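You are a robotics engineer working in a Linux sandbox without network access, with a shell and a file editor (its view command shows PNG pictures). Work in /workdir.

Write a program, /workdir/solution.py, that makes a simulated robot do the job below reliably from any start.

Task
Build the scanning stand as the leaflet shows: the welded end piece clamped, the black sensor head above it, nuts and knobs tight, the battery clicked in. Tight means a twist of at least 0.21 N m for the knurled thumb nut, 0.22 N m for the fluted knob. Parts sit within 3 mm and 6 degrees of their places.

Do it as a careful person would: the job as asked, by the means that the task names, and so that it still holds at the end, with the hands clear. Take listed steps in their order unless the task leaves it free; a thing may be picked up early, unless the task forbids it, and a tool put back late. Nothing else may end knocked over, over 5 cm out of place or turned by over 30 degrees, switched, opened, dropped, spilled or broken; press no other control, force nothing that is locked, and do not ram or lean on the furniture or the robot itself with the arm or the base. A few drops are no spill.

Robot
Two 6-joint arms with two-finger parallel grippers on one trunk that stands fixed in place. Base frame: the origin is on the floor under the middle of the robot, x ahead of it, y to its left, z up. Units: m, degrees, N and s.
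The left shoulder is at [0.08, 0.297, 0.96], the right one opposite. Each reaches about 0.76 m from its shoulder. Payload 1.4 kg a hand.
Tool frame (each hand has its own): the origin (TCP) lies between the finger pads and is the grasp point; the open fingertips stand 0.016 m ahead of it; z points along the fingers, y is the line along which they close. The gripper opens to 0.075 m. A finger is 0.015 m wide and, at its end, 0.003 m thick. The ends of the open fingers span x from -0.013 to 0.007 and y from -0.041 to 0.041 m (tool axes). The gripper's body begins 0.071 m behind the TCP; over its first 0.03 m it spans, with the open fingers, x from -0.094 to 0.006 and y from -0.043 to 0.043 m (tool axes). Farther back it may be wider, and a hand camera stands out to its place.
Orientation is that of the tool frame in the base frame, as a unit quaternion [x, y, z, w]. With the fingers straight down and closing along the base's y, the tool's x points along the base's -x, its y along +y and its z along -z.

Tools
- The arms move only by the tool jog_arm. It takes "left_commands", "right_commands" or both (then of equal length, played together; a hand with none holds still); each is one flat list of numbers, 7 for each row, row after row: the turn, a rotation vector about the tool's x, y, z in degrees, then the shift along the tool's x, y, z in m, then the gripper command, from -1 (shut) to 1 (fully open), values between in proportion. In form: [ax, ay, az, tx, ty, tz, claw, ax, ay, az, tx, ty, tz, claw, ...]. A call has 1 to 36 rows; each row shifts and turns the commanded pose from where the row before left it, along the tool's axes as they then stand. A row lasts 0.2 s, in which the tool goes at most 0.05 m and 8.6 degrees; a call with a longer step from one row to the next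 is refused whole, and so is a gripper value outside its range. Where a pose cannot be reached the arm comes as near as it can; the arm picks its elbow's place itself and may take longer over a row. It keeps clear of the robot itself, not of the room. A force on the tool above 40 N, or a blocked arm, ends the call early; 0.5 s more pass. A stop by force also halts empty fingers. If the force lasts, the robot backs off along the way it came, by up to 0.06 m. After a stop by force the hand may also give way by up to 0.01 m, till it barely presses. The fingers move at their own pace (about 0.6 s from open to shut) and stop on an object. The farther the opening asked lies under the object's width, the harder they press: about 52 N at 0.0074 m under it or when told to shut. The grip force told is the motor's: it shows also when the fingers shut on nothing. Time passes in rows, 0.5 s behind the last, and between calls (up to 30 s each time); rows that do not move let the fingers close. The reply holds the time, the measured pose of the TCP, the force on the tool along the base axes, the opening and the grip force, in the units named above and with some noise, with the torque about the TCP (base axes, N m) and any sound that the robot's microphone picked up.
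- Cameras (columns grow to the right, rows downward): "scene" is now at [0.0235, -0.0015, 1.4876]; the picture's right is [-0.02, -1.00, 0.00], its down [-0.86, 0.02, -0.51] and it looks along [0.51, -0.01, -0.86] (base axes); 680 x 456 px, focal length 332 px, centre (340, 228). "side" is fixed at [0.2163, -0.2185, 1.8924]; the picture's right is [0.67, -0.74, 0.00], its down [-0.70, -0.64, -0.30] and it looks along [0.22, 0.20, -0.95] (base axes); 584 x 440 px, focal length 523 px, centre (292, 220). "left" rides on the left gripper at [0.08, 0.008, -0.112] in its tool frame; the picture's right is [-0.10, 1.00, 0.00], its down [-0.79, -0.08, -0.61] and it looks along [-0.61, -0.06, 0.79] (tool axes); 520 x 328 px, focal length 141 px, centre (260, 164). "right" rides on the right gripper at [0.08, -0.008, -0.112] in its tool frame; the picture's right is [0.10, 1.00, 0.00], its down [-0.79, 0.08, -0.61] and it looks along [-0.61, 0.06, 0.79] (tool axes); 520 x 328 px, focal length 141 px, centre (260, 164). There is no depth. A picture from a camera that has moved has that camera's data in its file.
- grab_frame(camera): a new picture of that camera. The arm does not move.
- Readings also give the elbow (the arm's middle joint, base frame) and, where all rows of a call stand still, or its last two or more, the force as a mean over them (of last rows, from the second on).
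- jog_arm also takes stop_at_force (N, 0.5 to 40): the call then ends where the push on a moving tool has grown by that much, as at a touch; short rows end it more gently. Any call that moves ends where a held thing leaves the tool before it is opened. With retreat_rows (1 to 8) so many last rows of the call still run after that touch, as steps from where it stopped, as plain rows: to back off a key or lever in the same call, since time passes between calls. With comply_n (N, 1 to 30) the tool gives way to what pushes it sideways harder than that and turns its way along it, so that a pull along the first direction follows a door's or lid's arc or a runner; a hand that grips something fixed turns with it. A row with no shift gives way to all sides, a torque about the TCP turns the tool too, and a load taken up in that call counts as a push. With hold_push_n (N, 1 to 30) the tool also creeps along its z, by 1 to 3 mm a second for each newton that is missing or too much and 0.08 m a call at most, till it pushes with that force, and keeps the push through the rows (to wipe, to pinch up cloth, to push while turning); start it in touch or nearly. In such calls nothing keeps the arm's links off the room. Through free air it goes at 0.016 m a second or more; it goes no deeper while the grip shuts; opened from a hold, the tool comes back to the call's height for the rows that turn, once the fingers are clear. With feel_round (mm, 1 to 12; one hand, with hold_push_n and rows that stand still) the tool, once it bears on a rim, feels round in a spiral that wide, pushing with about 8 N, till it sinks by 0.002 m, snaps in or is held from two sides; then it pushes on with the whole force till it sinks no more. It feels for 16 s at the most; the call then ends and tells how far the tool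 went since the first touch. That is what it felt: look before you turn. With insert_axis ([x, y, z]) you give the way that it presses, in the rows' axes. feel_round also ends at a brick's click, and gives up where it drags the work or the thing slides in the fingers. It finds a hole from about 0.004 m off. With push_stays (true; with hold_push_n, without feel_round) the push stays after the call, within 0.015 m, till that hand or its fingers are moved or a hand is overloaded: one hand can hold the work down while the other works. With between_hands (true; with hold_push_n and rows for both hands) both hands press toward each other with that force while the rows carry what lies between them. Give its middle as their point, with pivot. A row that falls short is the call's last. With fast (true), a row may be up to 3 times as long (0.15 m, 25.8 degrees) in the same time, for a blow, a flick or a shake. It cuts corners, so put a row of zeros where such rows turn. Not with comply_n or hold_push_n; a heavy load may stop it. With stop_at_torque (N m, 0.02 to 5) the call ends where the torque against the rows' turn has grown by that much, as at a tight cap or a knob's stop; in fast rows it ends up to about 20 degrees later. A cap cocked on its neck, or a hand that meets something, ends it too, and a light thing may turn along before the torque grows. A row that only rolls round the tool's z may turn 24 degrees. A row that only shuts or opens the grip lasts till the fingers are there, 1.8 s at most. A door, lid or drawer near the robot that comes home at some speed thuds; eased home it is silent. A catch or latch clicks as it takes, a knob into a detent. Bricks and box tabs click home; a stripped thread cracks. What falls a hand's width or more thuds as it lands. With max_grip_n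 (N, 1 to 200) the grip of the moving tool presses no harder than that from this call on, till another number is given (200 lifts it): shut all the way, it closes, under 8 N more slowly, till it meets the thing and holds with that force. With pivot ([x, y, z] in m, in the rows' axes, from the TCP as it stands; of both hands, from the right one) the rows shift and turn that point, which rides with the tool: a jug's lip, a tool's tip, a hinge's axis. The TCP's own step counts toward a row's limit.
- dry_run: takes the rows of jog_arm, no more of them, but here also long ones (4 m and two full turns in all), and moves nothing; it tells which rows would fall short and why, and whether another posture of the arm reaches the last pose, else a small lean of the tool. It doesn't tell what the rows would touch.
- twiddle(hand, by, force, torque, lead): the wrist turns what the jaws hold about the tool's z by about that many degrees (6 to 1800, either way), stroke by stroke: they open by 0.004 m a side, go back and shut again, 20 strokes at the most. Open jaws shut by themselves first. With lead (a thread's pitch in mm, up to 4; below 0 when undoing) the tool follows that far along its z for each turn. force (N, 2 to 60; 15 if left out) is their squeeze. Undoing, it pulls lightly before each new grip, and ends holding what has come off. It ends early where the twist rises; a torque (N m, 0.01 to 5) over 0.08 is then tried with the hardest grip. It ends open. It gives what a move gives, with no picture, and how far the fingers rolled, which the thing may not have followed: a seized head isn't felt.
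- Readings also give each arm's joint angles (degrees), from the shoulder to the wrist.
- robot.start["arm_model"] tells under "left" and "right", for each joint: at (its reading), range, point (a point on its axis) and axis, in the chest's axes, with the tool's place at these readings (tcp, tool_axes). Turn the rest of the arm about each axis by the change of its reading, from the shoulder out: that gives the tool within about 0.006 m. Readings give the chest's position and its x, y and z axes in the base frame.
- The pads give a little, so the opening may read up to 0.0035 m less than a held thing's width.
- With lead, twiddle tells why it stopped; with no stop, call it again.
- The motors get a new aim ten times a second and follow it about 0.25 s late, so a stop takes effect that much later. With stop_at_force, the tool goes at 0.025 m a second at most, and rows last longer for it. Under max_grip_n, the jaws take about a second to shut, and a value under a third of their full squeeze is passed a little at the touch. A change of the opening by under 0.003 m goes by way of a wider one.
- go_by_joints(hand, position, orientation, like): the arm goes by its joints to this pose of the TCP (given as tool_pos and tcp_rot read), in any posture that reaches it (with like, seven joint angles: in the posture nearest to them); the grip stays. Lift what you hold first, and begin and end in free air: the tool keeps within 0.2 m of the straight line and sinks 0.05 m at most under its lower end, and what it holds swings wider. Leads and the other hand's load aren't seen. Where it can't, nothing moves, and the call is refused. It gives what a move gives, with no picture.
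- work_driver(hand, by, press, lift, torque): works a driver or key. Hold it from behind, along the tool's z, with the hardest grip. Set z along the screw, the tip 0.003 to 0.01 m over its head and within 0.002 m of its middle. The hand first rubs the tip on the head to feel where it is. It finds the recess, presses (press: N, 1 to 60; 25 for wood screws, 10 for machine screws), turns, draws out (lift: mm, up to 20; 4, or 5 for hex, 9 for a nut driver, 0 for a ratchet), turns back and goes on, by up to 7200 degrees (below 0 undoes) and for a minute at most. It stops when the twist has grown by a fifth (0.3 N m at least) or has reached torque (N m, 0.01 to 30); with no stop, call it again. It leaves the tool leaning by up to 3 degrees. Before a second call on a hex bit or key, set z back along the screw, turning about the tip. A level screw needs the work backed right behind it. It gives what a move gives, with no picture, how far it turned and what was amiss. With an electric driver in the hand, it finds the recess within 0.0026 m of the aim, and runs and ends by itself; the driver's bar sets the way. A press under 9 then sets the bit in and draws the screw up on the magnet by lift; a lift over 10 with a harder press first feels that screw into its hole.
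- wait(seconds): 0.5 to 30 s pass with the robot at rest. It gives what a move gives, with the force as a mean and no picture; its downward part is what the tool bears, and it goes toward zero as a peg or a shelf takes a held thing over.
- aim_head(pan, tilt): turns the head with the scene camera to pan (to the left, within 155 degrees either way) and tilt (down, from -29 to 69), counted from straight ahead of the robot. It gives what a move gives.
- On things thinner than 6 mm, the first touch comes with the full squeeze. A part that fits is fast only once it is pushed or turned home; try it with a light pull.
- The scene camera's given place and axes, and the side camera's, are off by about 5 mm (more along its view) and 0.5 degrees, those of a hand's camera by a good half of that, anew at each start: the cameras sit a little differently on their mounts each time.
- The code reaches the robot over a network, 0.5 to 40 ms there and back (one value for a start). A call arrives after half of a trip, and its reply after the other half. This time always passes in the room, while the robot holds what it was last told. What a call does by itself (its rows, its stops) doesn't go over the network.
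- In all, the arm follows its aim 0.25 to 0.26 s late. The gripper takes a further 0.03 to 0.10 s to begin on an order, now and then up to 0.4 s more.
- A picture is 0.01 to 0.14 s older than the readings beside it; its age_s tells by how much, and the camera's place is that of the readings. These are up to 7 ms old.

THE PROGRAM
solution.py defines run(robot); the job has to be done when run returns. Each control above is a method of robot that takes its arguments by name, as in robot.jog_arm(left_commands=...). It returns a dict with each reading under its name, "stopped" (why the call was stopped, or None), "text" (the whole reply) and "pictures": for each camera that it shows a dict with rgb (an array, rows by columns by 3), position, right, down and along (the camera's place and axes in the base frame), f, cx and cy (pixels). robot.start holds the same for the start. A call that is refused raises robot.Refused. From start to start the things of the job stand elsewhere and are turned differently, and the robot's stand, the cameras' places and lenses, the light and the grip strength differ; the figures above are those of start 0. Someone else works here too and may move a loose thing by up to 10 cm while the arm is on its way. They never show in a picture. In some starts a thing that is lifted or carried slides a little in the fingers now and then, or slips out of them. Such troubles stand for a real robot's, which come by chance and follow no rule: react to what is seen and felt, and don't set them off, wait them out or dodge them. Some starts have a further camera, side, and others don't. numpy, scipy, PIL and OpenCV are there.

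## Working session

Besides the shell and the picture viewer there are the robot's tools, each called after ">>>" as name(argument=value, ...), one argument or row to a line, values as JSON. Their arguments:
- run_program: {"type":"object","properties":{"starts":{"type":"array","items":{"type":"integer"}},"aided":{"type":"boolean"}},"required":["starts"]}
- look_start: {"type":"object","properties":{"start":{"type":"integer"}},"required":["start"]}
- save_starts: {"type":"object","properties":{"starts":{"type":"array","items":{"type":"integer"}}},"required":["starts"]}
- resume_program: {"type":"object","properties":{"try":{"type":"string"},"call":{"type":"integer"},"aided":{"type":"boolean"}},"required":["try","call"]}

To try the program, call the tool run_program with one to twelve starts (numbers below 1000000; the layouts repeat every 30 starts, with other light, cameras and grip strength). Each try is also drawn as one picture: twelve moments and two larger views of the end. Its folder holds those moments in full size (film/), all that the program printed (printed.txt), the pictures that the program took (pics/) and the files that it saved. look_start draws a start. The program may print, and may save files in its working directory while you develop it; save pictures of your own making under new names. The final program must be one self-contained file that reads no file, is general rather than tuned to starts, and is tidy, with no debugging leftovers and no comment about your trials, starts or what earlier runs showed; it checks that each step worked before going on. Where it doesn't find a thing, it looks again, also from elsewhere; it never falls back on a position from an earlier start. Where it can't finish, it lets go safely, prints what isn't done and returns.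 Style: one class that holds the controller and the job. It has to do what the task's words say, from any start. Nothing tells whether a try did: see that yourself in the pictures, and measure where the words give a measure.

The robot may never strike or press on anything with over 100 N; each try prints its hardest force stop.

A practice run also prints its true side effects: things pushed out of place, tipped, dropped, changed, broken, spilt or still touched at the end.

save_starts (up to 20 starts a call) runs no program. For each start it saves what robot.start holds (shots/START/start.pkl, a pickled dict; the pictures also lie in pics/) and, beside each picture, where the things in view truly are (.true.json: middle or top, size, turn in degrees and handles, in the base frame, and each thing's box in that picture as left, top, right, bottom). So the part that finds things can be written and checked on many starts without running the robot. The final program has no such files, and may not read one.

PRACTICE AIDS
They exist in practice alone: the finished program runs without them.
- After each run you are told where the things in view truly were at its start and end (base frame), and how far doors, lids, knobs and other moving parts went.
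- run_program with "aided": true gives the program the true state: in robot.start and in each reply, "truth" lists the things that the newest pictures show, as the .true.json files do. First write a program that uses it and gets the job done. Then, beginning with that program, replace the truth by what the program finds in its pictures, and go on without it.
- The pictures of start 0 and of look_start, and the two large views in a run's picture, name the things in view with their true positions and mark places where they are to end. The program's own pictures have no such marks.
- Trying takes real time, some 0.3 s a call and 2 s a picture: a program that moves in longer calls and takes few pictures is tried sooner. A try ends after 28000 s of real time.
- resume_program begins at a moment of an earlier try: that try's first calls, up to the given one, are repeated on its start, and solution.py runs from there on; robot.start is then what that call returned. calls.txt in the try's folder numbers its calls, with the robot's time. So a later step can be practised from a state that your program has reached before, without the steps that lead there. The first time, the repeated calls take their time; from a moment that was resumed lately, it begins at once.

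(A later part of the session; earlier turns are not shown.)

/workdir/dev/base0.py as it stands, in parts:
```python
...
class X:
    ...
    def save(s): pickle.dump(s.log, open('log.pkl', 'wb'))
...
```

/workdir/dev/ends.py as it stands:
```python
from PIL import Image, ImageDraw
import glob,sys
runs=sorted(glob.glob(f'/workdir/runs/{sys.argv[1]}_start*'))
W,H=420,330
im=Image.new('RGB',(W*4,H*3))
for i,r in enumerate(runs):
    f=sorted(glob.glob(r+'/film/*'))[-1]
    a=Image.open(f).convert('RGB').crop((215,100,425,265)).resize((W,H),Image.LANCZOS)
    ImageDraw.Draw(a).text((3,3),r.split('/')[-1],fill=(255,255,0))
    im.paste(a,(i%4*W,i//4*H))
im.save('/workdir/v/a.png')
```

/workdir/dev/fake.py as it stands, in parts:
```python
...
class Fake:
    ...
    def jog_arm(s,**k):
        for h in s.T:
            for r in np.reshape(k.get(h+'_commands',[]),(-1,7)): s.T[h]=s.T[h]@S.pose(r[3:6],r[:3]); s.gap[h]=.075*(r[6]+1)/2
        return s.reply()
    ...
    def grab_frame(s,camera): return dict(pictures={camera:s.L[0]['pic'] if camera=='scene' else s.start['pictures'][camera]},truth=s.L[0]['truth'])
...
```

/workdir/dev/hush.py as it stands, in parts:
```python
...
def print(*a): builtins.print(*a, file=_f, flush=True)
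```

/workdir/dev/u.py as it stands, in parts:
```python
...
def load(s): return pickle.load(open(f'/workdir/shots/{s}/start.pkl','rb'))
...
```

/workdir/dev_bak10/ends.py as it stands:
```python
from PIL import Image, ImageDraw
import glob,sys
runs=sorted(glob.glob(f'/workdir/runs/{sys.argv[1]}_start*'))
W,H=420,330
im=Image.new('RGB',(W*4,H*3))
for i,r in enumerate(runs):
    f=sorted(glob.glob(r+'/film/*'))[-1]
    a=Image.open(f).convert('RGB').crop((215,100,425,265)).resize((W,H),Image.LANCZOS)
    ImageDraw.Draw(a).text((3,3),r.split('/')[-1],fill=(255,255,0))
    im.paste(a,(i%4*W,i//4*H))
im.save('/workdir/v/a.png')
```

View /workdir/v/a.png

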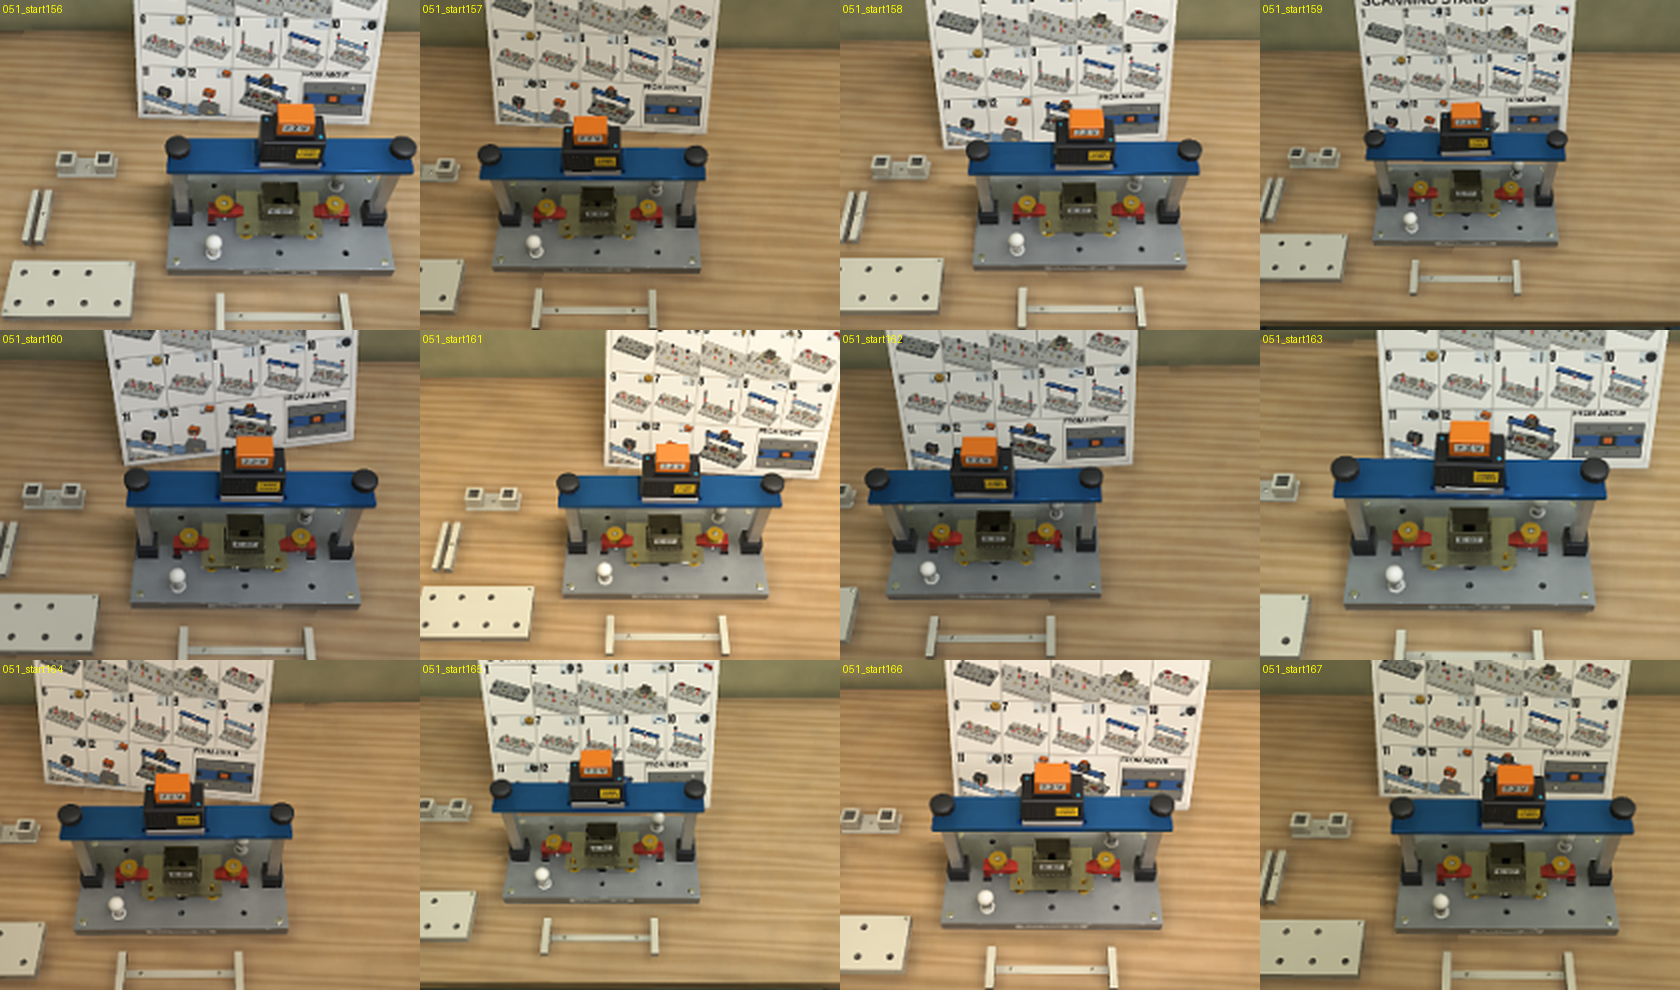

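>>> run_program(
  starts=[168,169,170,171,172,173],
)

```text
start 168: the program ran to its end; ended at 2990 s after 1801 calls; force stops 0; side effects: none; picture: runs/052_start168/film.png
truly, at the start (base frame, m): rest button middle [0.331, 0.312, 0.754], turned 177.0 degrees; rest button middle [0.553, 0.384, 0.754], turned 7.0 degrees; rest button middle [0.464, 0.441, 0.754], turned -44.0 degrees; locating pin middle [0.526, 0.461, 0.761], turned 8.0 degrees; locating pin middle [0.575, 0.221, 0.761], turned -78.0 degrees; reference target middle [0.408, 0.423, 0.768], turned 48.0 degrees; reference target middle [0.646, 0.353, 0.768], turned -73.0 degrees; welded end piece middle [0.389, -0.396, 0.761], turned 19.0 degrees; strap clamp middle [0.51, 0.241, 0.746], turned -152.0 degrees; strap clamp middle [0.579, 0.289, 0.746], turned 176.0 degrees; square post middle [0.645, 0.3, 0.83], turned -90.0 degrees; square post middle [0.645, 0.236, 0.83], turned -90.0 degrees; sensor bridge middle [0.376, -0.05, 0.762], turned -90.0 degrees; black sensor head middle [0.422, -0.271, 0.78], turned -18.0 degrees; knurled thumb nut middle [0.318, 0.105, 0.748], turned 159.0 degrees; knurled thumb nut middle [0.683, 0.02, 0.748], turned -168.0 degrees
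truly, at the end (base frame, m): rest button middle [0.559, -0.1, 0.762], turned 54.0 degrees; rest button middle [0.559, 0.0, 0.762], turned -140.0 degrees; rest button middle [0.505, -0.05, 0.762], turned -12.0 degrees; locating pin middle [0.505, 0.0, 0.768], turned 64.0 degrees; locating pin middle [0.505, -0.1, 0.768], turned -152.0 degrees; reference target middle [0.47, 0.05, 0.776], turned 7.0 degrees; reference target middle [0.594, -0.15, 0.776], turned 163.0 degrees; welded end piece middle [0.532, -0.05, 0.797], turned -90.0 degrees; strap clamp middle [0.532, -0.131, 0.775], turned -90.0 degrees; strap clamp middle [0.532, 0.031, 0.775], turned 90.0 degrees; square post middle [0.532, 0.098, 0.849], turned -90.0 degrees; square post middle [0.532, -0.198, 0.849], turned -91.0 degrees; sensor bridge middle [0.533, -0.05, 0.922], turned -90.0 degrees; black sensor head middle [0.533, -0.05, 0.94], turned 89.0 degrees; knurled thumb nut middle [0.532, 0.034, 0.797], turned 137.0 degrees; knurled thumb nut middle [0.532, -0.134, 0.797], turned 169.0 degrees
Mishap: the reference target has been moved.
Mishap: the reference target has been moved.
Mishap: the fluted knob does not sit in its place.
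Mishap: the fluted knob is not where it was.

start 169: the program ran to its end; ended at 3162 s after 1754 calls; force stops 0; side effects: none; picture: runs/052_start169/film.png
truly, at the start (base frame, m): rest button middle [0.46, 0.14, 0.754], turned 173.0 degrees; rest button middle [0.369, 0.028, 0.75], turned 70.0 degrees; rest button middle [0.585, 0.115, 0.754], turned 55.0 degrees; locating pin middle [0.645, 0.148, 0.761], turned -25.0 degrees; locating pin middle [0.485, 0.336, 0.761], turned -82.0 degrees; reference target middle [0.31, 0.335, 0.768], turned 109.0 degrees; reference target middle [0.284, 0.218, 0.768], turned -19.0 degrees; welded end piece middle [0.354, -0.434, 0.761], turned -141.0 degrees; strap clamp middle [0.463, 0.275, 0.754], turned -90.0 degrees; strap clamp middle [0.517, 0.275, 0.754], turned -90.0 degrees; square post middle [0.595, 0.25, 0.83], turned -90.0 degrees; square post middle [0.595, 0.186, 0.83], turned -90.0 degrees; sensor bridge middle [0.326, -0.1, 0.762], turned -90.0 degrees; black sensor head middle [0.492, -0.298, 0.78], turned -147.0 degrees; knurled thumb nut middle [0.442, 0.396, 0.748], turned -108.0 degrees; knurled thumb nut middle [0.736, 0.184, 0.748], turned -103.0 degrees
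truly, at the end (base frame, m): rest button middle [0.455, -0.1, 0.762], turned -169.0 degrees; rest button middle [0.509, -0.15, 0.762], turned 145.0 degrees; rest button middle [0.509, -0.05, 0.762], turned 34.0 degrees; locating pin middle [0.455, -0.15, 0.768], turned -28.0 degrees; locating pin middle [0.455, -0.05, 0.768], turned -34.0 degrees; reference target middle [0.42, 0.0, 0.776], turned -84.0 degrees; reference target middle [0.544, -0.2, 0.776], turned -80.0 degrees; welded end piece middle [0.482, -0.1, 0.797], turned -90.0 degrees; strap clamp middle [0.481, -0.181, 0.775], turned -90.0 degrees; strap clamp middle [0.482, -0.019, 0.775], turned 90.0 degrees; square post middle [0.482, 0.048, 0.848], turned -91.0 degrees; square post middle [0.482, -0.248, 0.848], turned 179.0 degrees; sensor bridge middle [0.482, -0.1, 0.922], turned 90.0 degrees; black sensor head middle [0.482, -0.099, 0.94], turned -89.0 degrees; knurled thumb nut middle [0.482, -0.016, 0.797], turned 69.0 degrees; knurled thumb nut middle [0.482, -0.184, 0.797], turned 171.0 degrees
Mishap: the rest button is not where it was.
Mishap: the rest button cannot be set down here.
Mishap: the rest button slipped out of the fingers.
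Mishap: the strap clamp slipped out of the fingers.
Mishap: the right arm finds no free way.
Mishap: the right arm finds no free way.
Mishap: the fluted knob is not where it was.

start 170: the program ran to its end; ended at 2782 s after 1544 calls; force stops 0; side effects: none; picture: runs/052_start170/film.png
truly, at the start (base frame, m): rest button middle [0.368, 0.04, 0.75], turned -90.0 degrees; rest button middle [0.623, 0.104, 0.754], turned -168.0 degrees; rest button middle [0.672, 0.268, 0.754], turned -94.0 degrees; locating pin middle [0.477, 0.336, 0.761], turned 138.0 degrees; locating pin middle [0.272, -0.106, 0.761], turned -2.0 degrees; reference target middle [0.567, 0.136, 0.768], turned 97.0 degrees; reference target middle [0.568, 0.335, 0.768], turned 156.0 degrees; welded end piece middle [0.371, -0.369, 0.761], turned -9.0 degrees; strap clamp middle [0.506, 0.189, 0.746], turned 75.0 degrees; strap clamp middle [0.517, 0.275, 0.754], turned -90.0 degrees; square post middle [0.595, 0.25, 0.83], turned -90.0 degrees; square post middle [0.595, 0.186, 0.83], turned -90.0 degrees; sensor bridge middle [0.325, -0.1, 0.762], turned -90.0 degrees; black sensor head middle [0.433, -0.564, 0.78], turned 75.0 degrees; knurled thumb nut middle [0.459, 0.161, 0.748], turned 176.0 degrees; knurled thumb nut middle [0.634, -0.014, 0.748], turned 146.0 degrees
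truly, at the end (base frame, m): rest button middle [0.509, -0.15, 0.762], turned 27.0 degrees; rest button middle [0.509, -0.05, 0.762], turned 137.0 degrees; rest button middle [0.455, -0.1, 0.762], turned -85.0 degrees; locating pin middle [0.455, -0.05, 0.768], turned 172.0 degrees; locating pin middle [0.455, -0.15, 0.768], turned -57.0 degrees; reference target middle [0.544, -0.2, 0.776], turned 143.0 degrees; reference target middle [0.42, 0.0, 0.776], turned 37.0 degrees; welded end piece middle [0.482, -0.1, 0.797], turned -90.0 degrees; strap clamp middle [0.482, -0.181, 0.775], turned -89.0 degrees; strap clamp middle [0.482, -0.019, 0.775], turned 90.0 degrees; square post middle [0.482, 0.048, 0.848], turned -92.0 degrees; square post middle [0.482, -0.248, 0.848], turned -91.0 degrees; sensor bridge middle [0.482, -0.1, 0.922], turned 90.0 degrees; black sensor head middle [0.482, -0.1, 0.94], turned -90.0 degrees; knurled thumb nut middle [0.482, -0.016, 0.797], turned -88.0 degrees; knurled thumb nut middle [0.482, -0.184, 0.797], turned 95.0 degrees

start 171: the program ran to its end; ended at 3143 s after 1863 calls; force stops 0; side effects: none; picture: runs/052_start171/film.png
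truly, at the start (base frame, m): rest button middle [0.533, 0.158, 0.754], turned -102.0 degrees; rest button middle [0.7, 0.144, 0.754], turned -54.0 degrees; rest button middle [0.441, 0.152, 0.749], turned -117.0 degrees; locating pin middle [0.575, 0.225, 0.761], turned -138.0 degrees; locating pin middle [0.416, -0.15, 0.761], turned 82.0 degrees; reference target middle [0.663, 0.075, 0.768], turned -143.0 degrees; reference target middle [0.456, 0.409, 0.768], turned -64.0 degrees; welded end piece middle [0.378, -0.479, 0.761], turned -79.0 degrees; strap clamp middle [0.39, 0.395, 0.746], turned 57.0 degrees; strap clamp middle [0.619, 0.156, 0.746], turned -104.0 degrees; square post middle [0.645, 0.3, 0.83], turned -90.0 degrees; square post middle [0.645, 0.236, 0.83], turned -90.0 degrees; sensor bridge middle [0.346, -0.117, 0.762], turned -85.0 degrees; black sensor head middle [0.496, -0.294, 0.78], turned 138.0 degrees; knurled thumb nut middle [0.331, 0.225, 0.748], turned -61.0 degrees; knurled thumb nut middle [0.665, -0.002, 0.748], turned -17.0 degrees
truly, at the end (base frame, m): rest button middle [0.505, -0.05, 0.762], turned 171.0 degrees; rest button middle [0.559, 0.0, 0.762], turned -94.0 degrees; rest button middle [0.559, -0.1, 0.762], turned -59.0 degrees; locating pin middle [0.505, 0.0, 0.768], turned -101.0 degrees; locating pin middle [0.505, -0.1, 0.768], turned -149.0 degrees; reference target middle [0.594, -0.15, 0.776], turned -144.0 degrees; reference target middle [0.47, 0.05, 0.776], turned -98.0 degrees; welded end piece middle [0.533, -0.05, 0.797], turned -90.0 degrees; strap clamp middle [0.532, 0.031, 0.775], turned 90.0 degrees; strap clamp middle [0.532, -0.132, 0.775], turned -90.0 degrees; square post middle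 [0.532, 0.098, 0.848], turned -91.0 degrees; square post middle [0.532, -0.198, 0.848], turned 0.0 degrees; sensor bridge middle [0.532, -0.05, 0.922], turned 90.0 degrees; black sensor head middle [0.532, -0.05, 0.94], turned -89.0 degrees; knurled thumb nut middle [0.532, 0.034, 0.797], turned -147.0 degrees; knurled thumb nut middle [0.532, -0.134, 0.797], turned -103.0 degrees
Mishap: the rest button has been moved.
Mishap: the fingers miss the knurled thumb nut on its stud.
Mishap: the knurled thumb nut slipped out of the fingers.
Mishap: the knurled thumb nut does not go into its seat.
Mishap: the knurled thumb nut has been moved.

start 172: the program ran to its end; ended at 2761 s after 1615 calls; force stops 0; side effects: none; picture: runs/052_start172/film.png
truly, at the start (base frame, m): rest button middle [0.335, 0.363, 0.754], turned 42.0 degrees; rest button middle [0.568, 0.22, 0.754], turned -21.0 degrees; rest button middle [0.434, 0.437, 0.754], turned -69.0 degrees; locating pin middle [0.666, 0.415, 0.761], turned -145.0 degrees; locating pin middle [0.486, 0.255, 0.761], turned -97.0 degrees; reference target middle [0.356, 0.2, 0.768], turned 94.0 degrees; reference target middle [0.471, 0.491, 0.768], turned 119.0 degrees; welded end piece middle [0.379, -0.266, 0.761], turned -90.0 degrees; strap clamp middle [0.513, 0.375, 0.754], turned -90.0 degrees; strap clamp middle [0.584, 0.376, 0.754], turned -75.0 degrees; square post middle [0.645, 0.35, 0.83], turned -90.0 degrees; square post middle [0.645, 0.286, 0.83], turned -90.0 degrees; sensor bridge middle [0.376, 0.0, 0.762], turned -90.0 degrees; black sensor head middle [0.508, -0.275, 0.78], turned -80.0 degrees; knurled thumb nut middle [0.345, 0.445, 0.748], turned -14.0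 degrees; knurled thumb nut middle [0.654, 0.008, 0.748], turned 3.0 degrees
truly, at the end (base frame, m): rest button middle [0.559, 0.05, 0.762], turned 86.0 degrees; rest button middle [0.559, -0.05, 0.762], turned -113.0 degrees; rest button middle [0.505, 0.0, 0.762], turned -8.0 degrees; locating pin middle [0.505, 0.05, 0.768], turned -89.0 degrees; locating pin middle [0.505, -0.05, 0.768], turned 162.0 degrees; reference target middle [0.594, -0.1, 0.776], turned 4.0 degrees; reference target middle [0.47, 0.1, 0.776], turned -95.0 degrees; welded end piece middle [0.532, 0.0, 0.797], turned -89.0 degrees; strap clamp middle [0.531, -0.081, 0.775], turned -90.0 degrees; strap clamp middle [0.533, 0.081, 0.775], turned 90.0 degrees; square post middle [0.532, 0.148, 0.848], turned -92.0 degrees; square post middle [0.532, -0.148, 0.848], turned -91.0 degrees; sensor bridge middle [0.532, -0.001, 0.922], turned -90.0 degrees; black sensor head middle [0.532, -0.001, 0.94], turned 89.0 degrees; knurled thumb nut middle [0.532, 0.084, 0.797], turned -22.0 degrees; knurled thumb nut middle [0.532, -0.084, 0.797], turned 30.0 degrees

start 173: the program ran to its end; ended at 2595 s after 1466 calls; force stops 0; side effects: none; picture: runs/052_start173/film.png
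truly, at the start (base frame, m): rest button middle [0.627, 0.506, 0.754], turned -111.0 degrees; rest button middle [0.673, 0.447, 0.754], turned 74.0 degrees; rest button middle [0.747, 0.321, 0.754], turned 25.0 degrees; locating pin middle [0.478, 0.261, 0.748], turned 4.0 degrees; locating pin middle [0.301, 0.327, 0.761], turned -104.0 degrees; reference target middle [0.529, 0.333, 0.768], turned 143.0 degrees; reference target middle [0.463, 0.359, 0.768], turned -150.0 degrees; welded end piece middle [0.346, -0.183, 0.761], turned 171.0 degrees; strap clamp middle [0.423, 0.272, 0.746], turned -122.0 degrees; strap clamp middle [0.543, 0.391, 0.746], turned 54.0 degrees; square post middle [0.595, 0.4, 0.83], turned -90.0 degrees; square post middle [0.595, 0.336, 0.83], turned -90.0 degrees; sensor bridge middle [0.326, 0.05, 0.762], turned -90.0 degrees; black sensor head middle [0.529, -0.311, 0.78], turned 18.0 degrees; knurled thumb nut middle [0.274, 0.489, 0.748], turned 68.0 degrees; knurled thumb nut middle [0.363, 0.518, 0.748], turned 125.0 degrees
truly, at the end (base frame, m): rest button middle [0.455, 0.05, 0.762], turned 115.0 degrees; rest button middle [0.509, 0.1, 0.762], turned 141.0 degrees; rest button middle [0.509, 0.0, 0.762], turned 84.0 degrees; locating pin middle [0.455, 0.0, 0.768], turned -62.0 degrees; locating pin middle [0.455, 0.1, 0.768], turned -147.0 degrees; reference target middle [0.544, -0.05, 0.776], turned 161.0 degrees; reference target middle [0.42, 0.15, 0.776], turned -108.0 degrees; welded end piece middle [0.482, 0.05, 0.797], turned -90.0 degrees; strap clamp middle [0.482, -0.031, 0.775], turned -90.0 degrees; strap clamp middle [0.482, 0.131, 0.775], turned 91.0 degrees; square post middle [0.482, -0.098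, 0.848], turned -1.0 degrees; square post middle [0.482, 0.198, 0.848], turned -91.0 degrees; sensor bridge middle [0.482, 0.05, 0.922], turned 90.0 degrees; black sensor head middle [0.482, 0.05, 0.94], turned 90.0 degrees; knurled thumb nut middle [0.482, -0.034, 0.797], turned 50.0 degrees; knurled thumb nut middle [0.482, 0.134, 0.797], turned 38.0 degrees
Mishap: the fluted knob has been moved.
```

```bash
cd /workdir; rm -f v/*; python3 dev/ends.py 052; python3 - <<'EOF'
from PIL import Image, ImageDraw
import glob,json,numpy as np
a=Image.open('/workdir/v/a.png').crop((0,0,1680,1080)); ImageDraw.Draw(a).rectangle((0,660,1680,1080),fill=0)
for i,(s,dy) in enumerate([(148,0),(150,0),(152,.05),(158,-.05),(161,-.05),(162,.1),(164,.05),(167,-.05)]):
    r=glob.glob(f'/workdir/runs/05[01]_start{s}')[0]; best=None
    for f in sorted(glob.glob(r+'/pics/*_scene.png'),key=lambda f:int(f.split('/')[-1].split('_')[0])):
        j=json.load(open(f[:-3]+'json'))
        if i==0 and best is None: print(j.keys())
        im=Image.open(f).convert('RGB')
        def px(p):
            d=np.array(p)-j['position']; z=d@j['along']; return j['cx']+j['f']*(d@j['right'])/z, j['cy']+j['f']*(d@j['down'])/z
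        u,v=px([.482,dy,.765]); c=np.array(im.crop((int(u)-12,int(v)-10,int(u)+12,int(v)-2))).reshape(-1,3).mean(0)
        p=np.array(im.getpixel(tuple(map(int,px([.42,dy+.05,.762])))))
        if best is not None and c.sum()<.6*p.sum(): break
        best=(im.crop((int(u)-45,int(v)-30,int(u)+45,int(v)+25)).resize((344,210),Image.LANCZOS),f.split('/')[-1])
    ImageDraw.Draw(best[0]).text((3,3),f'{s} {best[1]}',fill=(255,0,0)); a.paste(best[0],(i%4*420,660+i//4*210))
a.save('/workdir/v/a.png')
EOF
cmp solution.py clean_050.py && echo same; grep -l "Not done" runs/05[012]*/printed.txt; grep -h slipped runs/05[012]*/printed.txt | wc -l; grep -l slipped runs/05[012]*/printed.txt | wc -l; grep -l Mishap runs/05[012]*/printed.txt | wc -l; grep -h Mishap runs/05[012]*/printed.txt | grep -vc slipped; grep -n "open(\|truth\|pickle\|\.true" solution.py | head; awk 'length>100' solution.py | wc -l
```

```text
dict_keys(['position', 'right', 'down', 'along', 'f', 'cx', 'cy', 'age_s'])
same
13
9
18
31
0
```

View /workdir/v/a.png

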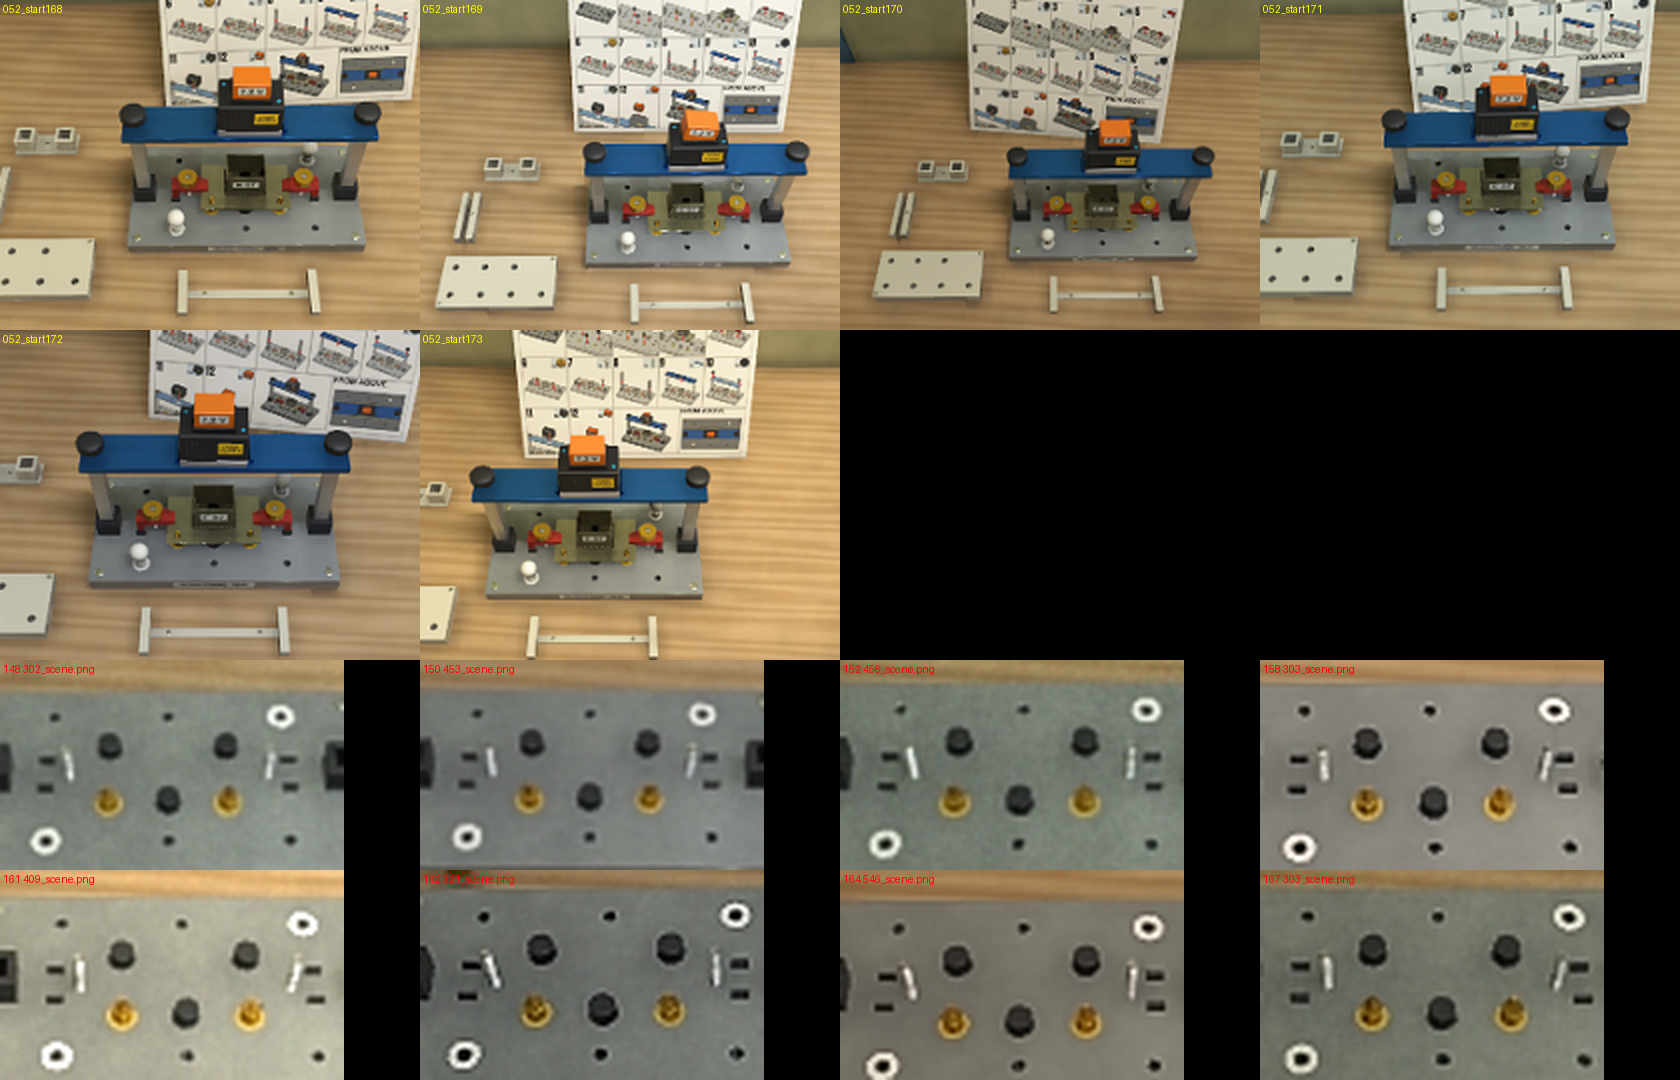

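```bash
cd /workdir; rm -f v/*; python3 - <<'EOF'
from PIL import Image, ImageDraw
import glob,numpy as np,cv2
runs=sorted(glob.glob('/workdir/runs/05[012]_start*'))
W=200
im=Image.new('RGB',(W*8,W*4+330))
for i,r in enumerate(runs):
    a=Image.open(sorted(glob.glob(r+'/film/*'))[-1]).convert('RGB'); h=cv2.cvtColor(np.array(a),cv2.COLOR_RGB2HSV)
    m=((h[...,0]>5)&(h[...,0]<20)&(h[...,1]>170)&(h[...,2]>170)).astype(np.float32); m=cv2.GaussianBlur(m,(0,0),5); v,u=np.unravel_index(m.argmax(),m.shape)
    c=a.crop((u-22,v-14,u+22,v+30)).resize((W,W),Image.LANCZOS); ImageDraw.Draw(c).text((3,3),r[-3:],fill=(255,0,0)); im.paste(c,(i%8*W,i//8*W))
P=sorted(glob.glob('/workdir/runs/052_start169/pics/*.png'),key=lambda f:int(f.split('/')[-1].split('_')[0]))[-4:]
for i,f in enumerate(P):
    c=Image.open(f).convert('RGB'); w,h=c.size; c=c.crop((w//2-80,h//2-66,w//2+80,h//2+66)).resize((400,330),Image.LANCZOS); ImageDraw.Draw(c).text((3,3),f.split('/')[-1],fill=(255,0,0)); im.paste(c,(i*400,W*4))
im.save('/workdir/v/a.png')
EOF
tail -32 runs/052_start169/calls.txt | tr '\n' ';'; grep -n -B6 -A3 "click" dev/p70_motion.py dev/p40_arm.py | cut -c1-140
```

```text
1723 3126.5 s jog_arm;1724 3127.4 s jog_arm;1725 3128.4 s jog_arm;1726 3129.3 s jog_arm;1727 3130.3 s jog_arm;1728 3131.2 s jog_arm;1729 3132.2 s jog_arm;1730 3133.1 s jog_arm;1731 3134.0 s jog_arm;1732 3135.2 s jog_arm;1733 3136.3 s jog_arm;1734 3137.4 s jog_arm;1735 3138.6 s jog_arm;1736 3139.7 s jog_arm;1737 3140.9 s jog_arm;1738 3142.0 s jog_arm;1739 3143.2 s jog_arm;1740 3144.3 s jog_arm;1741 3144.3 s grab_frame;1742 3145.7 s jog_arm;1743 3146.9 s jog_arm;1744 3148.0 s jog_arm;1745 3149.6 s jog_arm;1746 3150.7 s jog_arm;1747 3151.8 s jog_arm;1748 3153.0 s jog_arm;1749 3154.3 s jog_arm;1750 3155.2 s jog_arm;1751 3156.4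 s jog_arm;1752 3157.5 s jog_arm;1753 3158.3 s go_by_joints;1754 3162.4 s jog_arm;dev/p70_motion.py-20-        self.trunk = []
dev/p70_motion.py-21-        self.parts = []
dev/p70_motion.py-22-        self.scene_pose = None
dev/p70_motion.py-23-        self.before = None
dev/p70_motion.py-24-        self.lost = {}
dev/p70_motion.py-25-        self.carrier = ORIGIN
dev/p70_motion.py:26:        self.clicked = False
dev/p70_motion.py-27-        self.arms = [self.new_arm('left', 1), self.new_arm('right', -1)]
dev/p70_motion.py-28-        self.read(robot.start)
dev/p70_motion.py-29-
--
dev/p70_motion.py-35-                      signs=(-side, 1, 1, 1, side, side), part=None, hold=None)
dev/p70_motion.py-36-
dev/p70_motion.py-37-    # ---------------------------------------------------------- moving
dev/p70_motion.py-38-
dev/p70_motion.py-39-    def read(self, reply):
dev/p70_motion.py-40-        """Takes the readings of a reply into the arms' state."""
dev/p70_motion.py:41:        self.clicked |= 'snap' in reply.get('text', '').partition('heard')[2]
dev/p70_motion.py-42-        for arm in self.arms:
dev/p70_motion.py-43-            arm.gap = max(0.0, reply[f'{arm.name}_finger_gap'])
dev/p70_motion.py-44-            arm.force = np.array(reply.get(f'{arm.name}_mean force')
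```

View /workdir/v/a.png

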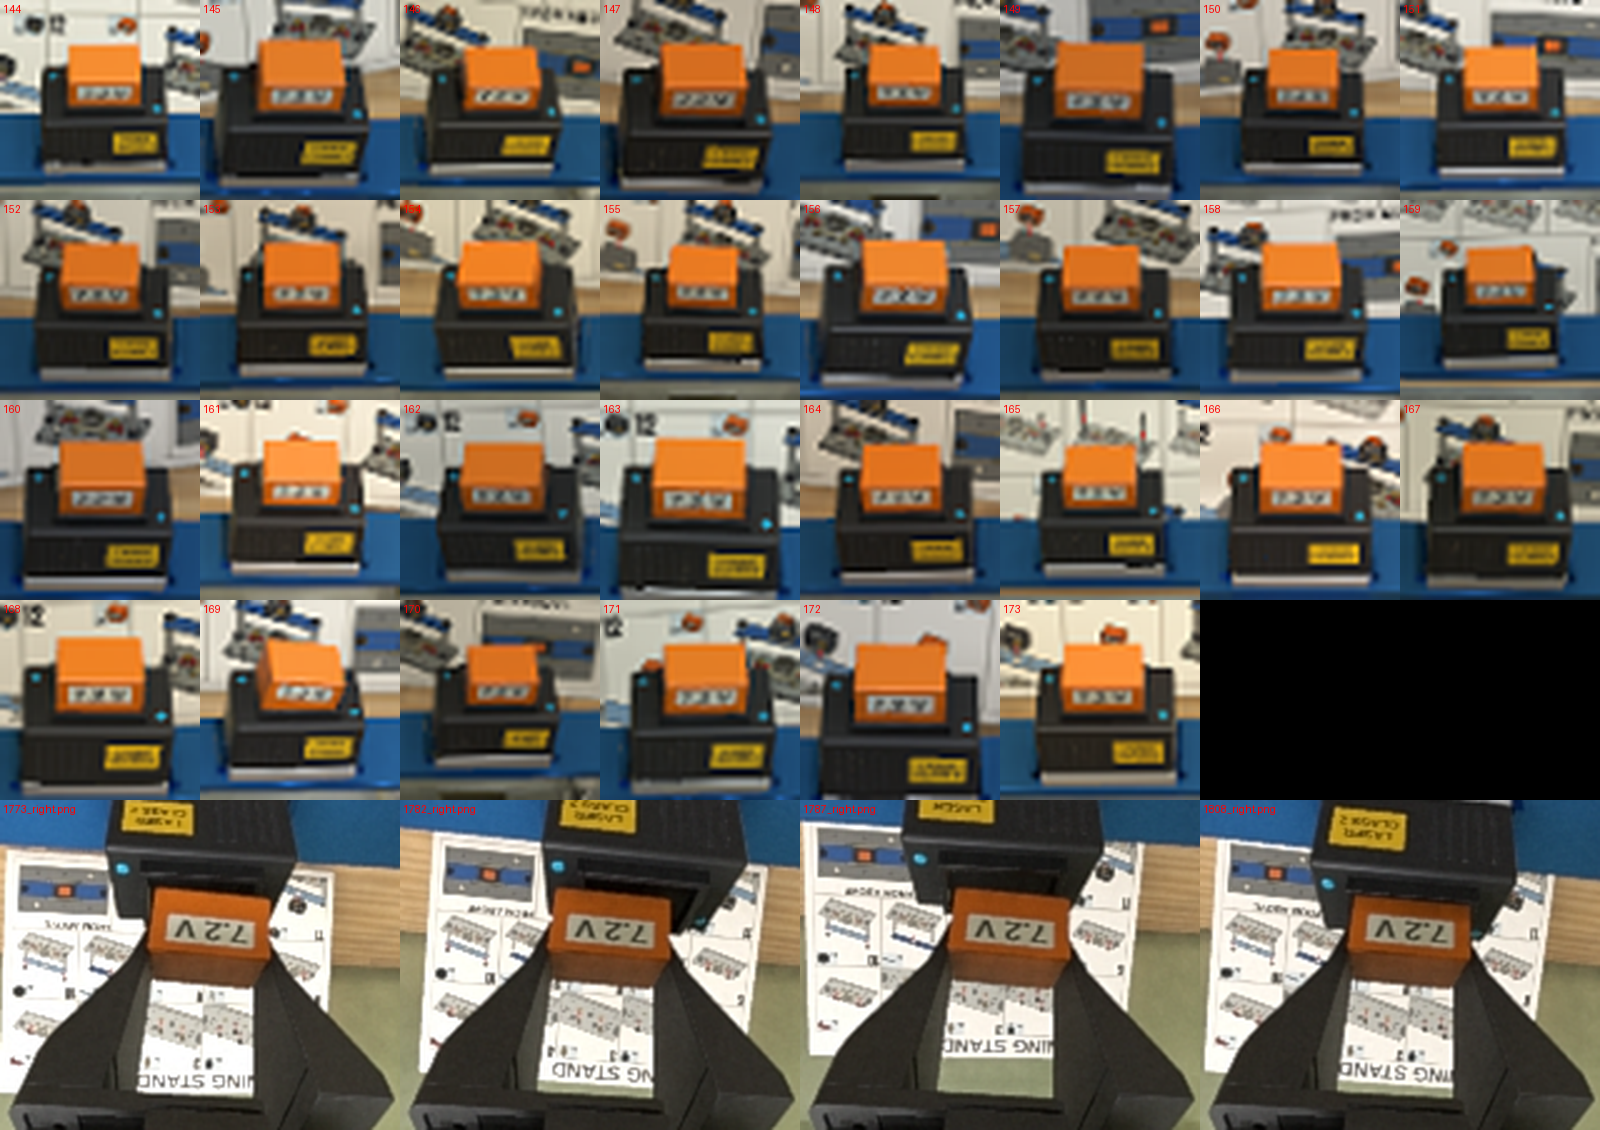

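```bash
cd /workdir; cat > solution.py <<'EOF'
import numpy as np
from scipy.spatial.transform import Rotation as R
def run(robot):
    st=[robot.start]
    def show(tag):
        r=robot.grab_frame(camera='right'); r2=robot.grab_frame(camera='scene')
        print(tag,[{k:v for k,v in t.items() if k!='box'} for t in (r.get('truth') or []) if 'batt' in t['name']])
    def mv(d,g,n=3,**o):
        Q=R.from_quat(st[0]['right_tcp_rot']).as_matrix()
        r=st[0]=robot.jog_arm(right_commands=[0,0,0,*(Q.T@np.array(d)/n).tolist(),g]*n,**o)
        print('  ',np.round(r['right_tool_pos'],4),np.round(r['right_wrist_force'],1),r['text'].partition('heard')[2][:60])
    print(robot.start['right_tool_pos'],R.from_quat(robot.start['right_tcp_rot']).as_matrix().round(2).T.tolist(),robot.start['right_finger_gap'],robot.start['text'].partition('heard')[2][:80])
    show('released')
    mv([0,0,.04],.5); mv([0,0,0],-1); show('up')
    z=R.from_quat(st[0]['right_tcp_rot']).as_matrix()[:,2]
    mv([-.014*z[0],-.014*z[1]+.004,-.012],-1)
    for i in range(6): mv([0,0,-.006],-1)
    show('pressed')
    mv([0,0,.05],-1); mv([0,0,0],.5); show('after')
EOF
cat dev/p80_calib.py; sed -n '/def bear/,/^$/p;/def open_to/,/^$/p;/def lift/,/^$/p' dev/p70_motion.py
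```

```text
    # ----------------------------------------------------- calibrating

    def picture(self, camera):
        return view_of(self.robot.grab_frame(camera=camera)['pictures'][camera])

    def find_bench(self):
        """Clears the head camera's view, and finds the base plate in it."""
        for arm in self.arms:
            self.sync(arm)
            self.glide(arm, self.parking(arm), step=0.035)
        for tilt in (56, 50, 62):
            self.read(self.robot.aim_head(pan=0, tilt=tilt))
            view = self.picture('scene')
            guess = sweep(view, PLATE, pose((0.52, 0, 0.74)), (0.2, 0.3, 12))
            best = fit([(view, [])], PLATE, guess, np.c_[LEVEL * 0.03, LEVEL_TURN * 5,
                                                         camera_freedom(view, guess[:3, 3])],
                       (5, 4, 3, 2, 2, 2), most=600)
            if best.found > 0.55:
                bench = pose(best.pose[:3, 3], heading(best.pose[:3, 0]) * Z)
                self.scene_pose = inverse(best.pose) @ view.pose
                for arm in self.arms:
                    arm.foot = inverse(bench) @ arm.stand
                    self.locate(arm)
                view.pose = self.scene_pose
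                self.trunk = [(TRUNK, inverse(bench))]
                leaflet = sweep(view, LEAFLET, pose(0.22 * X, 30 * Y), (0.1, 0.2, 18))
                self.fixtures[3:] = (LEAFLET, leaflet), (LEAFLET_FOOT, leaflet)
                return
        raise RuntimeError('the base plate is not to be seen')

    def learn(self, arm, view, screens, shape, camera_for, far=False):
        """Corrects the arm's errors by how a known shape shows in a picture of its camera.

        camera_for gives the camera's pose in the shape's axes for given errors.
        """
        view.pose = camera_for(arm.errors)
        values, vectors = np.linalg.eigh(arm.spread / np.outer(DOUBT, DOUBT))
        root = DOUBT[:, None] * vectors * np.sqrt(values.clip(0, None))
        seeming = view.pose @ inverse(camera_for(arm.errors + 0.01 * root.T))
        turns = Rotation.from_matrix(seeming[:, :3, :3]).as_rotvec(degrees=True)
        freedom = 100 * np.c_[apply(seeming, shape.middle) - shape.middle, turns].T
        if far:
            best = search(view, screens, shape, ORIGIN, freedom)
        else:
            best = fit([(view, screens)], shape, ORIGIN, freedom, (5, 4, 3, 2, 2, 2), most=500)
        if best.count < 100 or best.found < 0.6 or np.linalg.norm(best.amounts) > 8:
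            return False
        arm.errors = arm.errors + root @ best.amounts
        arm.spread = root @ np.linalg.solve(np.eye(len(root)) + best.told / 2, root.T)
        view.pose = camera_for(arm.errors)
        return True

    def look(self, arm, far=False):
        """A picture from the hand, whose pose is corrected by what shows of the stand."""
        def on_hand(errors):
            return arm.mount @ small_motion(errors[..., MOUNT])

        view = self.picture(arm.name)
        if arm.mount is None:
            arm.mount = inverse(arm.stand @ chain(arm.joints)[-1]) @ view.pose
        if far:
            self.learn(arm, view, [], finger_outline(arm.gap), on_hand, far)
        self.forget(arm, 0.97)
        marks = [part for part in self.parts if part.seat is not None and part.name in CARRIERS]
        stand = joined(PLATE, *[moved(part.kind.shape, part.pose) for part in marks])
        screens = [(shape, frame) for shape, frame in self.bodies(arm)[2:] + arm_bodies(arm)[-1:]
                   if not any(frame is part.pose for part in marks)]
        if arm.part:
            screens.append((arm.part.kind.shape, arm.part.pose))
        view.anchored = self.learn(arm, view, screens, stand,
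                                   lambda errors: true_tool(arm, errors) @ on_hand(errors), far)
        self.locate(arm)
        view.robot = [body for one in self.arms for body in arm_bodies(one)[-(one is arm):]]
        return view

    def overview(self):
        """A picture from the head, with the arms out of the way."""
        for arm in self.arms:
            self.park(arm)
        view = self.picture('scene')
        view.pose = self.scene_pose
        view.robot = [body for arm in self.arms for body in arm_bodies(arm)]
        return view

    def viewpoints(self, arm, target, nearest, farthest, margin=0.025, without=None):
        """Tool poses, with room round them, from which the hand's camera sees this point."""
        count, uniform = 5000, self.chance.uniform
        swing = heading(target - arm.foot[:3, 3])
        tools = (spin(Z, swing + uniform(-80, 80, count)) @ spin(Y, uniform(-80, 0, count))
                 @ spin(Z, uniform(-90, 90, count)) @ FINGERS_DOWN)
        rays = unit(np.c_[uniform(-0.42, -0.1, count), uniform(-0.5, 0.5, count), np.ones(count)])
        spots = EYE + rays * uniform(nearest, farthest, (count, 1))
        tools = shifted(tools, target - np.einsum('nij,nj->ni', tools[:, :3, :3], spots))
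        tools = tools[(leeway(arm, posture(arm, tools)) > 12) & (tools[:, 2, 3] > OVERHEAD)][:500]
        bodies = self.bodies(arm) + [(TABLE, pose((OVERHEAD - 0.02 - margin) * Z))]
        tools = tools[arm_room(arm, posture(arm, tools), WIDE_OPEN, bodies, enough=0.07) > margin]
        seen = sum(~hidden(spot, apply(tools, EYE), self.bodies(arm, without), 0)
                   for spot in target + rim(12, 5, count=4) * MM)
        return tools[seen >= min(seen.max(initial=0), 3)]

    def calibrate(self, arm):
        """Looks at the base plate from unlike postures till the arm's errors are known."""
        seen = []
        for _ in range(16):
            tools = self.viewpoints(arm, 0.03 * Z, 0.2, 0.36, 0.03 if seen else 0.06)
            eyes = apply(tools, EYE)
            bent = posture(arm, tools)[:, 2] > STRAIGHT + 40 * (len(seen) < 3)
            tools = tools[bent & (angle(eyes, Z) < (65 if seen else 50))]
            postures = posture(arm, tools)
            if seen:
                merit = np.linalg.norm((postures[:, None] - seen) * (3, 1, 1, 1, 1, 0.5),
                                       axis=2).min(1)
            else:
                merit = -np.abs(postures[:, 4:]).sum(1)
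            self.travel(arm, tools[np.argmax(merit)])
            if self.look(arm, far=True).anchored:
                seen.append(postures[np.argmax(merit)])
            if len(seen) == 7:
                return self.park(arm)
        raise RuntimeError(f'the {arm.name} camera does not find the base plate')

    def bear(self, arm, frame, force, rows=2):
        """Commands the held part to this pose, and so far beyond it as to exert this force."""
        tool = frame @ inverse(arm.hold)
        aim, lower = posture(arm, np.array([tool, shifted(tool, -2 * MM * Z)]))
        arm.ways = np.clip((lower - aim) / DRAG * 6, -1, 1)
        command = (aim - joint_errors(arm.errors, arm.joints, arm.ways)
                   + self.leads(arm, aim, arm.ways)
                   + strain(aim, apply(arm.hold, arm.part.kind.tip), force))
        return self.send(arm, np.linspace(arm.command, command, rows + 1)[1:])

    def lift(self, arm, height, **options):
        self.glide(arm, self.stretched(arm, arm.tool, height * Z), **options)

    def open_to(self, arm, opening, **options):
        arm.opening = min(opening, WIDE_OPEN)
        return self.send(arm, [arm.command] * 2, **options)
```

>>> resume_program(
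  try="052_start169",
  call=1751,
  aided=true,
)

```text
start 169: the program ran to its end; ended at 3171 s after 19 calls; force stops 0; side effects: none; picture: runs/053_start169/film.png
truly, at the start (base frame, m): rest button middle [0.46, 0.14, 0.754], turned 173.0 degrees; rest button middle [0.369, 0.028, 0.75], turned 70.0 degrees; rest button middle [0.585, 0.115, 0.754], turned 55.0 degrees; locating pin middle [0.645, 0.148, 0.761], turned -25.0 degrees; locating pin middle [0.485, 0.336, 0.761], turned -82.0 degrees; reference target middle [0.31, 0.335, 0.768], turned 109.0 degrees; reference target middle [0.284, 0.218, 0.768], turned -19.0 degrees; welded end piece middle [0.354, -0.434, 0.761], turned -141.0 degrees; strap clamp middle [0.463, 0.275, 0.754], turned -90.0 degrees; strap clamp middle [0.517, 0.275, 0.754], turned -90.0 degrees; square post middle [0.595, 0.25, 0.83], turned -90.0 degrees; square post middle [0.595, 0.186, 0.83], turned -90.0 degrees; sensor bridge middle [0.326, -0.1, 0.762], turned -90.0 degrees; black sensor head middle [0.492, -0.298, 0.78], turned -147.0 degrees; knurled thumb nut middle [0.442, 0.396, 0.748], turned -108.0 degrees; knurled thumb nut middle [0.736, 0.184, 0.748], turned -103.0 degrees
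truly, at the end (base frame, m): rest button middle [0.455, -0.1, 0.762], turned -169.0 degrees; rest button middle [0.509, -0.15, 0.762], turned 145.0 degrees; rest button middle [0.509, -0.05, 0.762], turned 34.0 degrees; locating pin middle [0.455, -0.15, 0.768], turned -28.0 degrees; locating pin middle [0.455, -0.05, 0.768], turned -34.0 degrees; reference target middle [0.42, 0.0, 0.776], turned -84.0 degrees; reference target middle [0.544, -0.2, 0.776], turned -80.0 degrees; welded end piece middle [0.482, -0.1, 0.797], turned -90.0 degrees; strap clamp middle [0.481, -0.181, 0.775], turned -90.0 degrees; strap clamp middle [0.482, -0.019, 0.775], turned 90.0 degrees; square post middle [0.482, 0.048, 0.848], turned -91.0 degrees; square post middle [0.482, -0.248, 0.848], turned 179.0 degrees; sensor bridge middle [0.483, -0.1, 0.922], turned 90.0 degrees; black sensor head middle [0.483, -0.099, 0.94], turned -89.0 degrees; knurled thumb nut middle [0.482, -0.016, 0.797], turned 69.0 degrees; knurled thumb nut middle [0.482, -0.184, 0.797], turned 171.0 degrees
[0.4837, -0.0938, 1.0161] [[-0.86, 0.03, -0.51], [0.01, 1.0, 0.06], [0.51, 0.05, -0.86]] 0.0554 
released []
   [ 0.4844 -0.0934  1.0656] [-6.8 -3.9 -5.8] 
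   [ 0.4836 -0.0938  1.0652] [-3.9 -3.1 -4.5] 
up []
   [ 0.4771 -0.0906  1.0451] [8.4 4.8 5.1] 
   [ 0.4766 -0.0902  1.0396] [4.8 2.9 3.9] 
   [ 0.4767 -0.0902  1.0335] [4.4 2.  2.3] 
   [ 0.4765 -0.0903  1.0286] [5.2 2.7 3.5] 
   [ 0.4768 -0.0903  1.0281] [3.9 1.6 4.3] 
   [ 0.4769 -0.0905  1.0276] [3.9 2.1 6. ] 
   [ 0.4772 -0.0904  1.0273] [3.3 1.1 6.5] 
pressed []
   [ 0.4788 -0.0892  1.0695] [-7.  -5.7 -6. ] 
   [ 0.4791 -0.0898  1.0701] [1.2 0.9 0.4] 
after []
```

```bash
cd /workdir; cp solution.py dev/e17.py; cp clean_050.py solution.py; ls -d runs/053*; ls runs/053*/pics
```

```text
runs/053_start169
1825_right.json
1825_right.png
1826_scene.json
1826_scene.png
1829_right.json
1829_right.png
1830_scene.json
1830_scene.png
1838_right.json
1838_right.png
1839_scene.json
1839_scene.png
1842_right.json
1842_right.png
1843_scene.json
1843_scene.png
```

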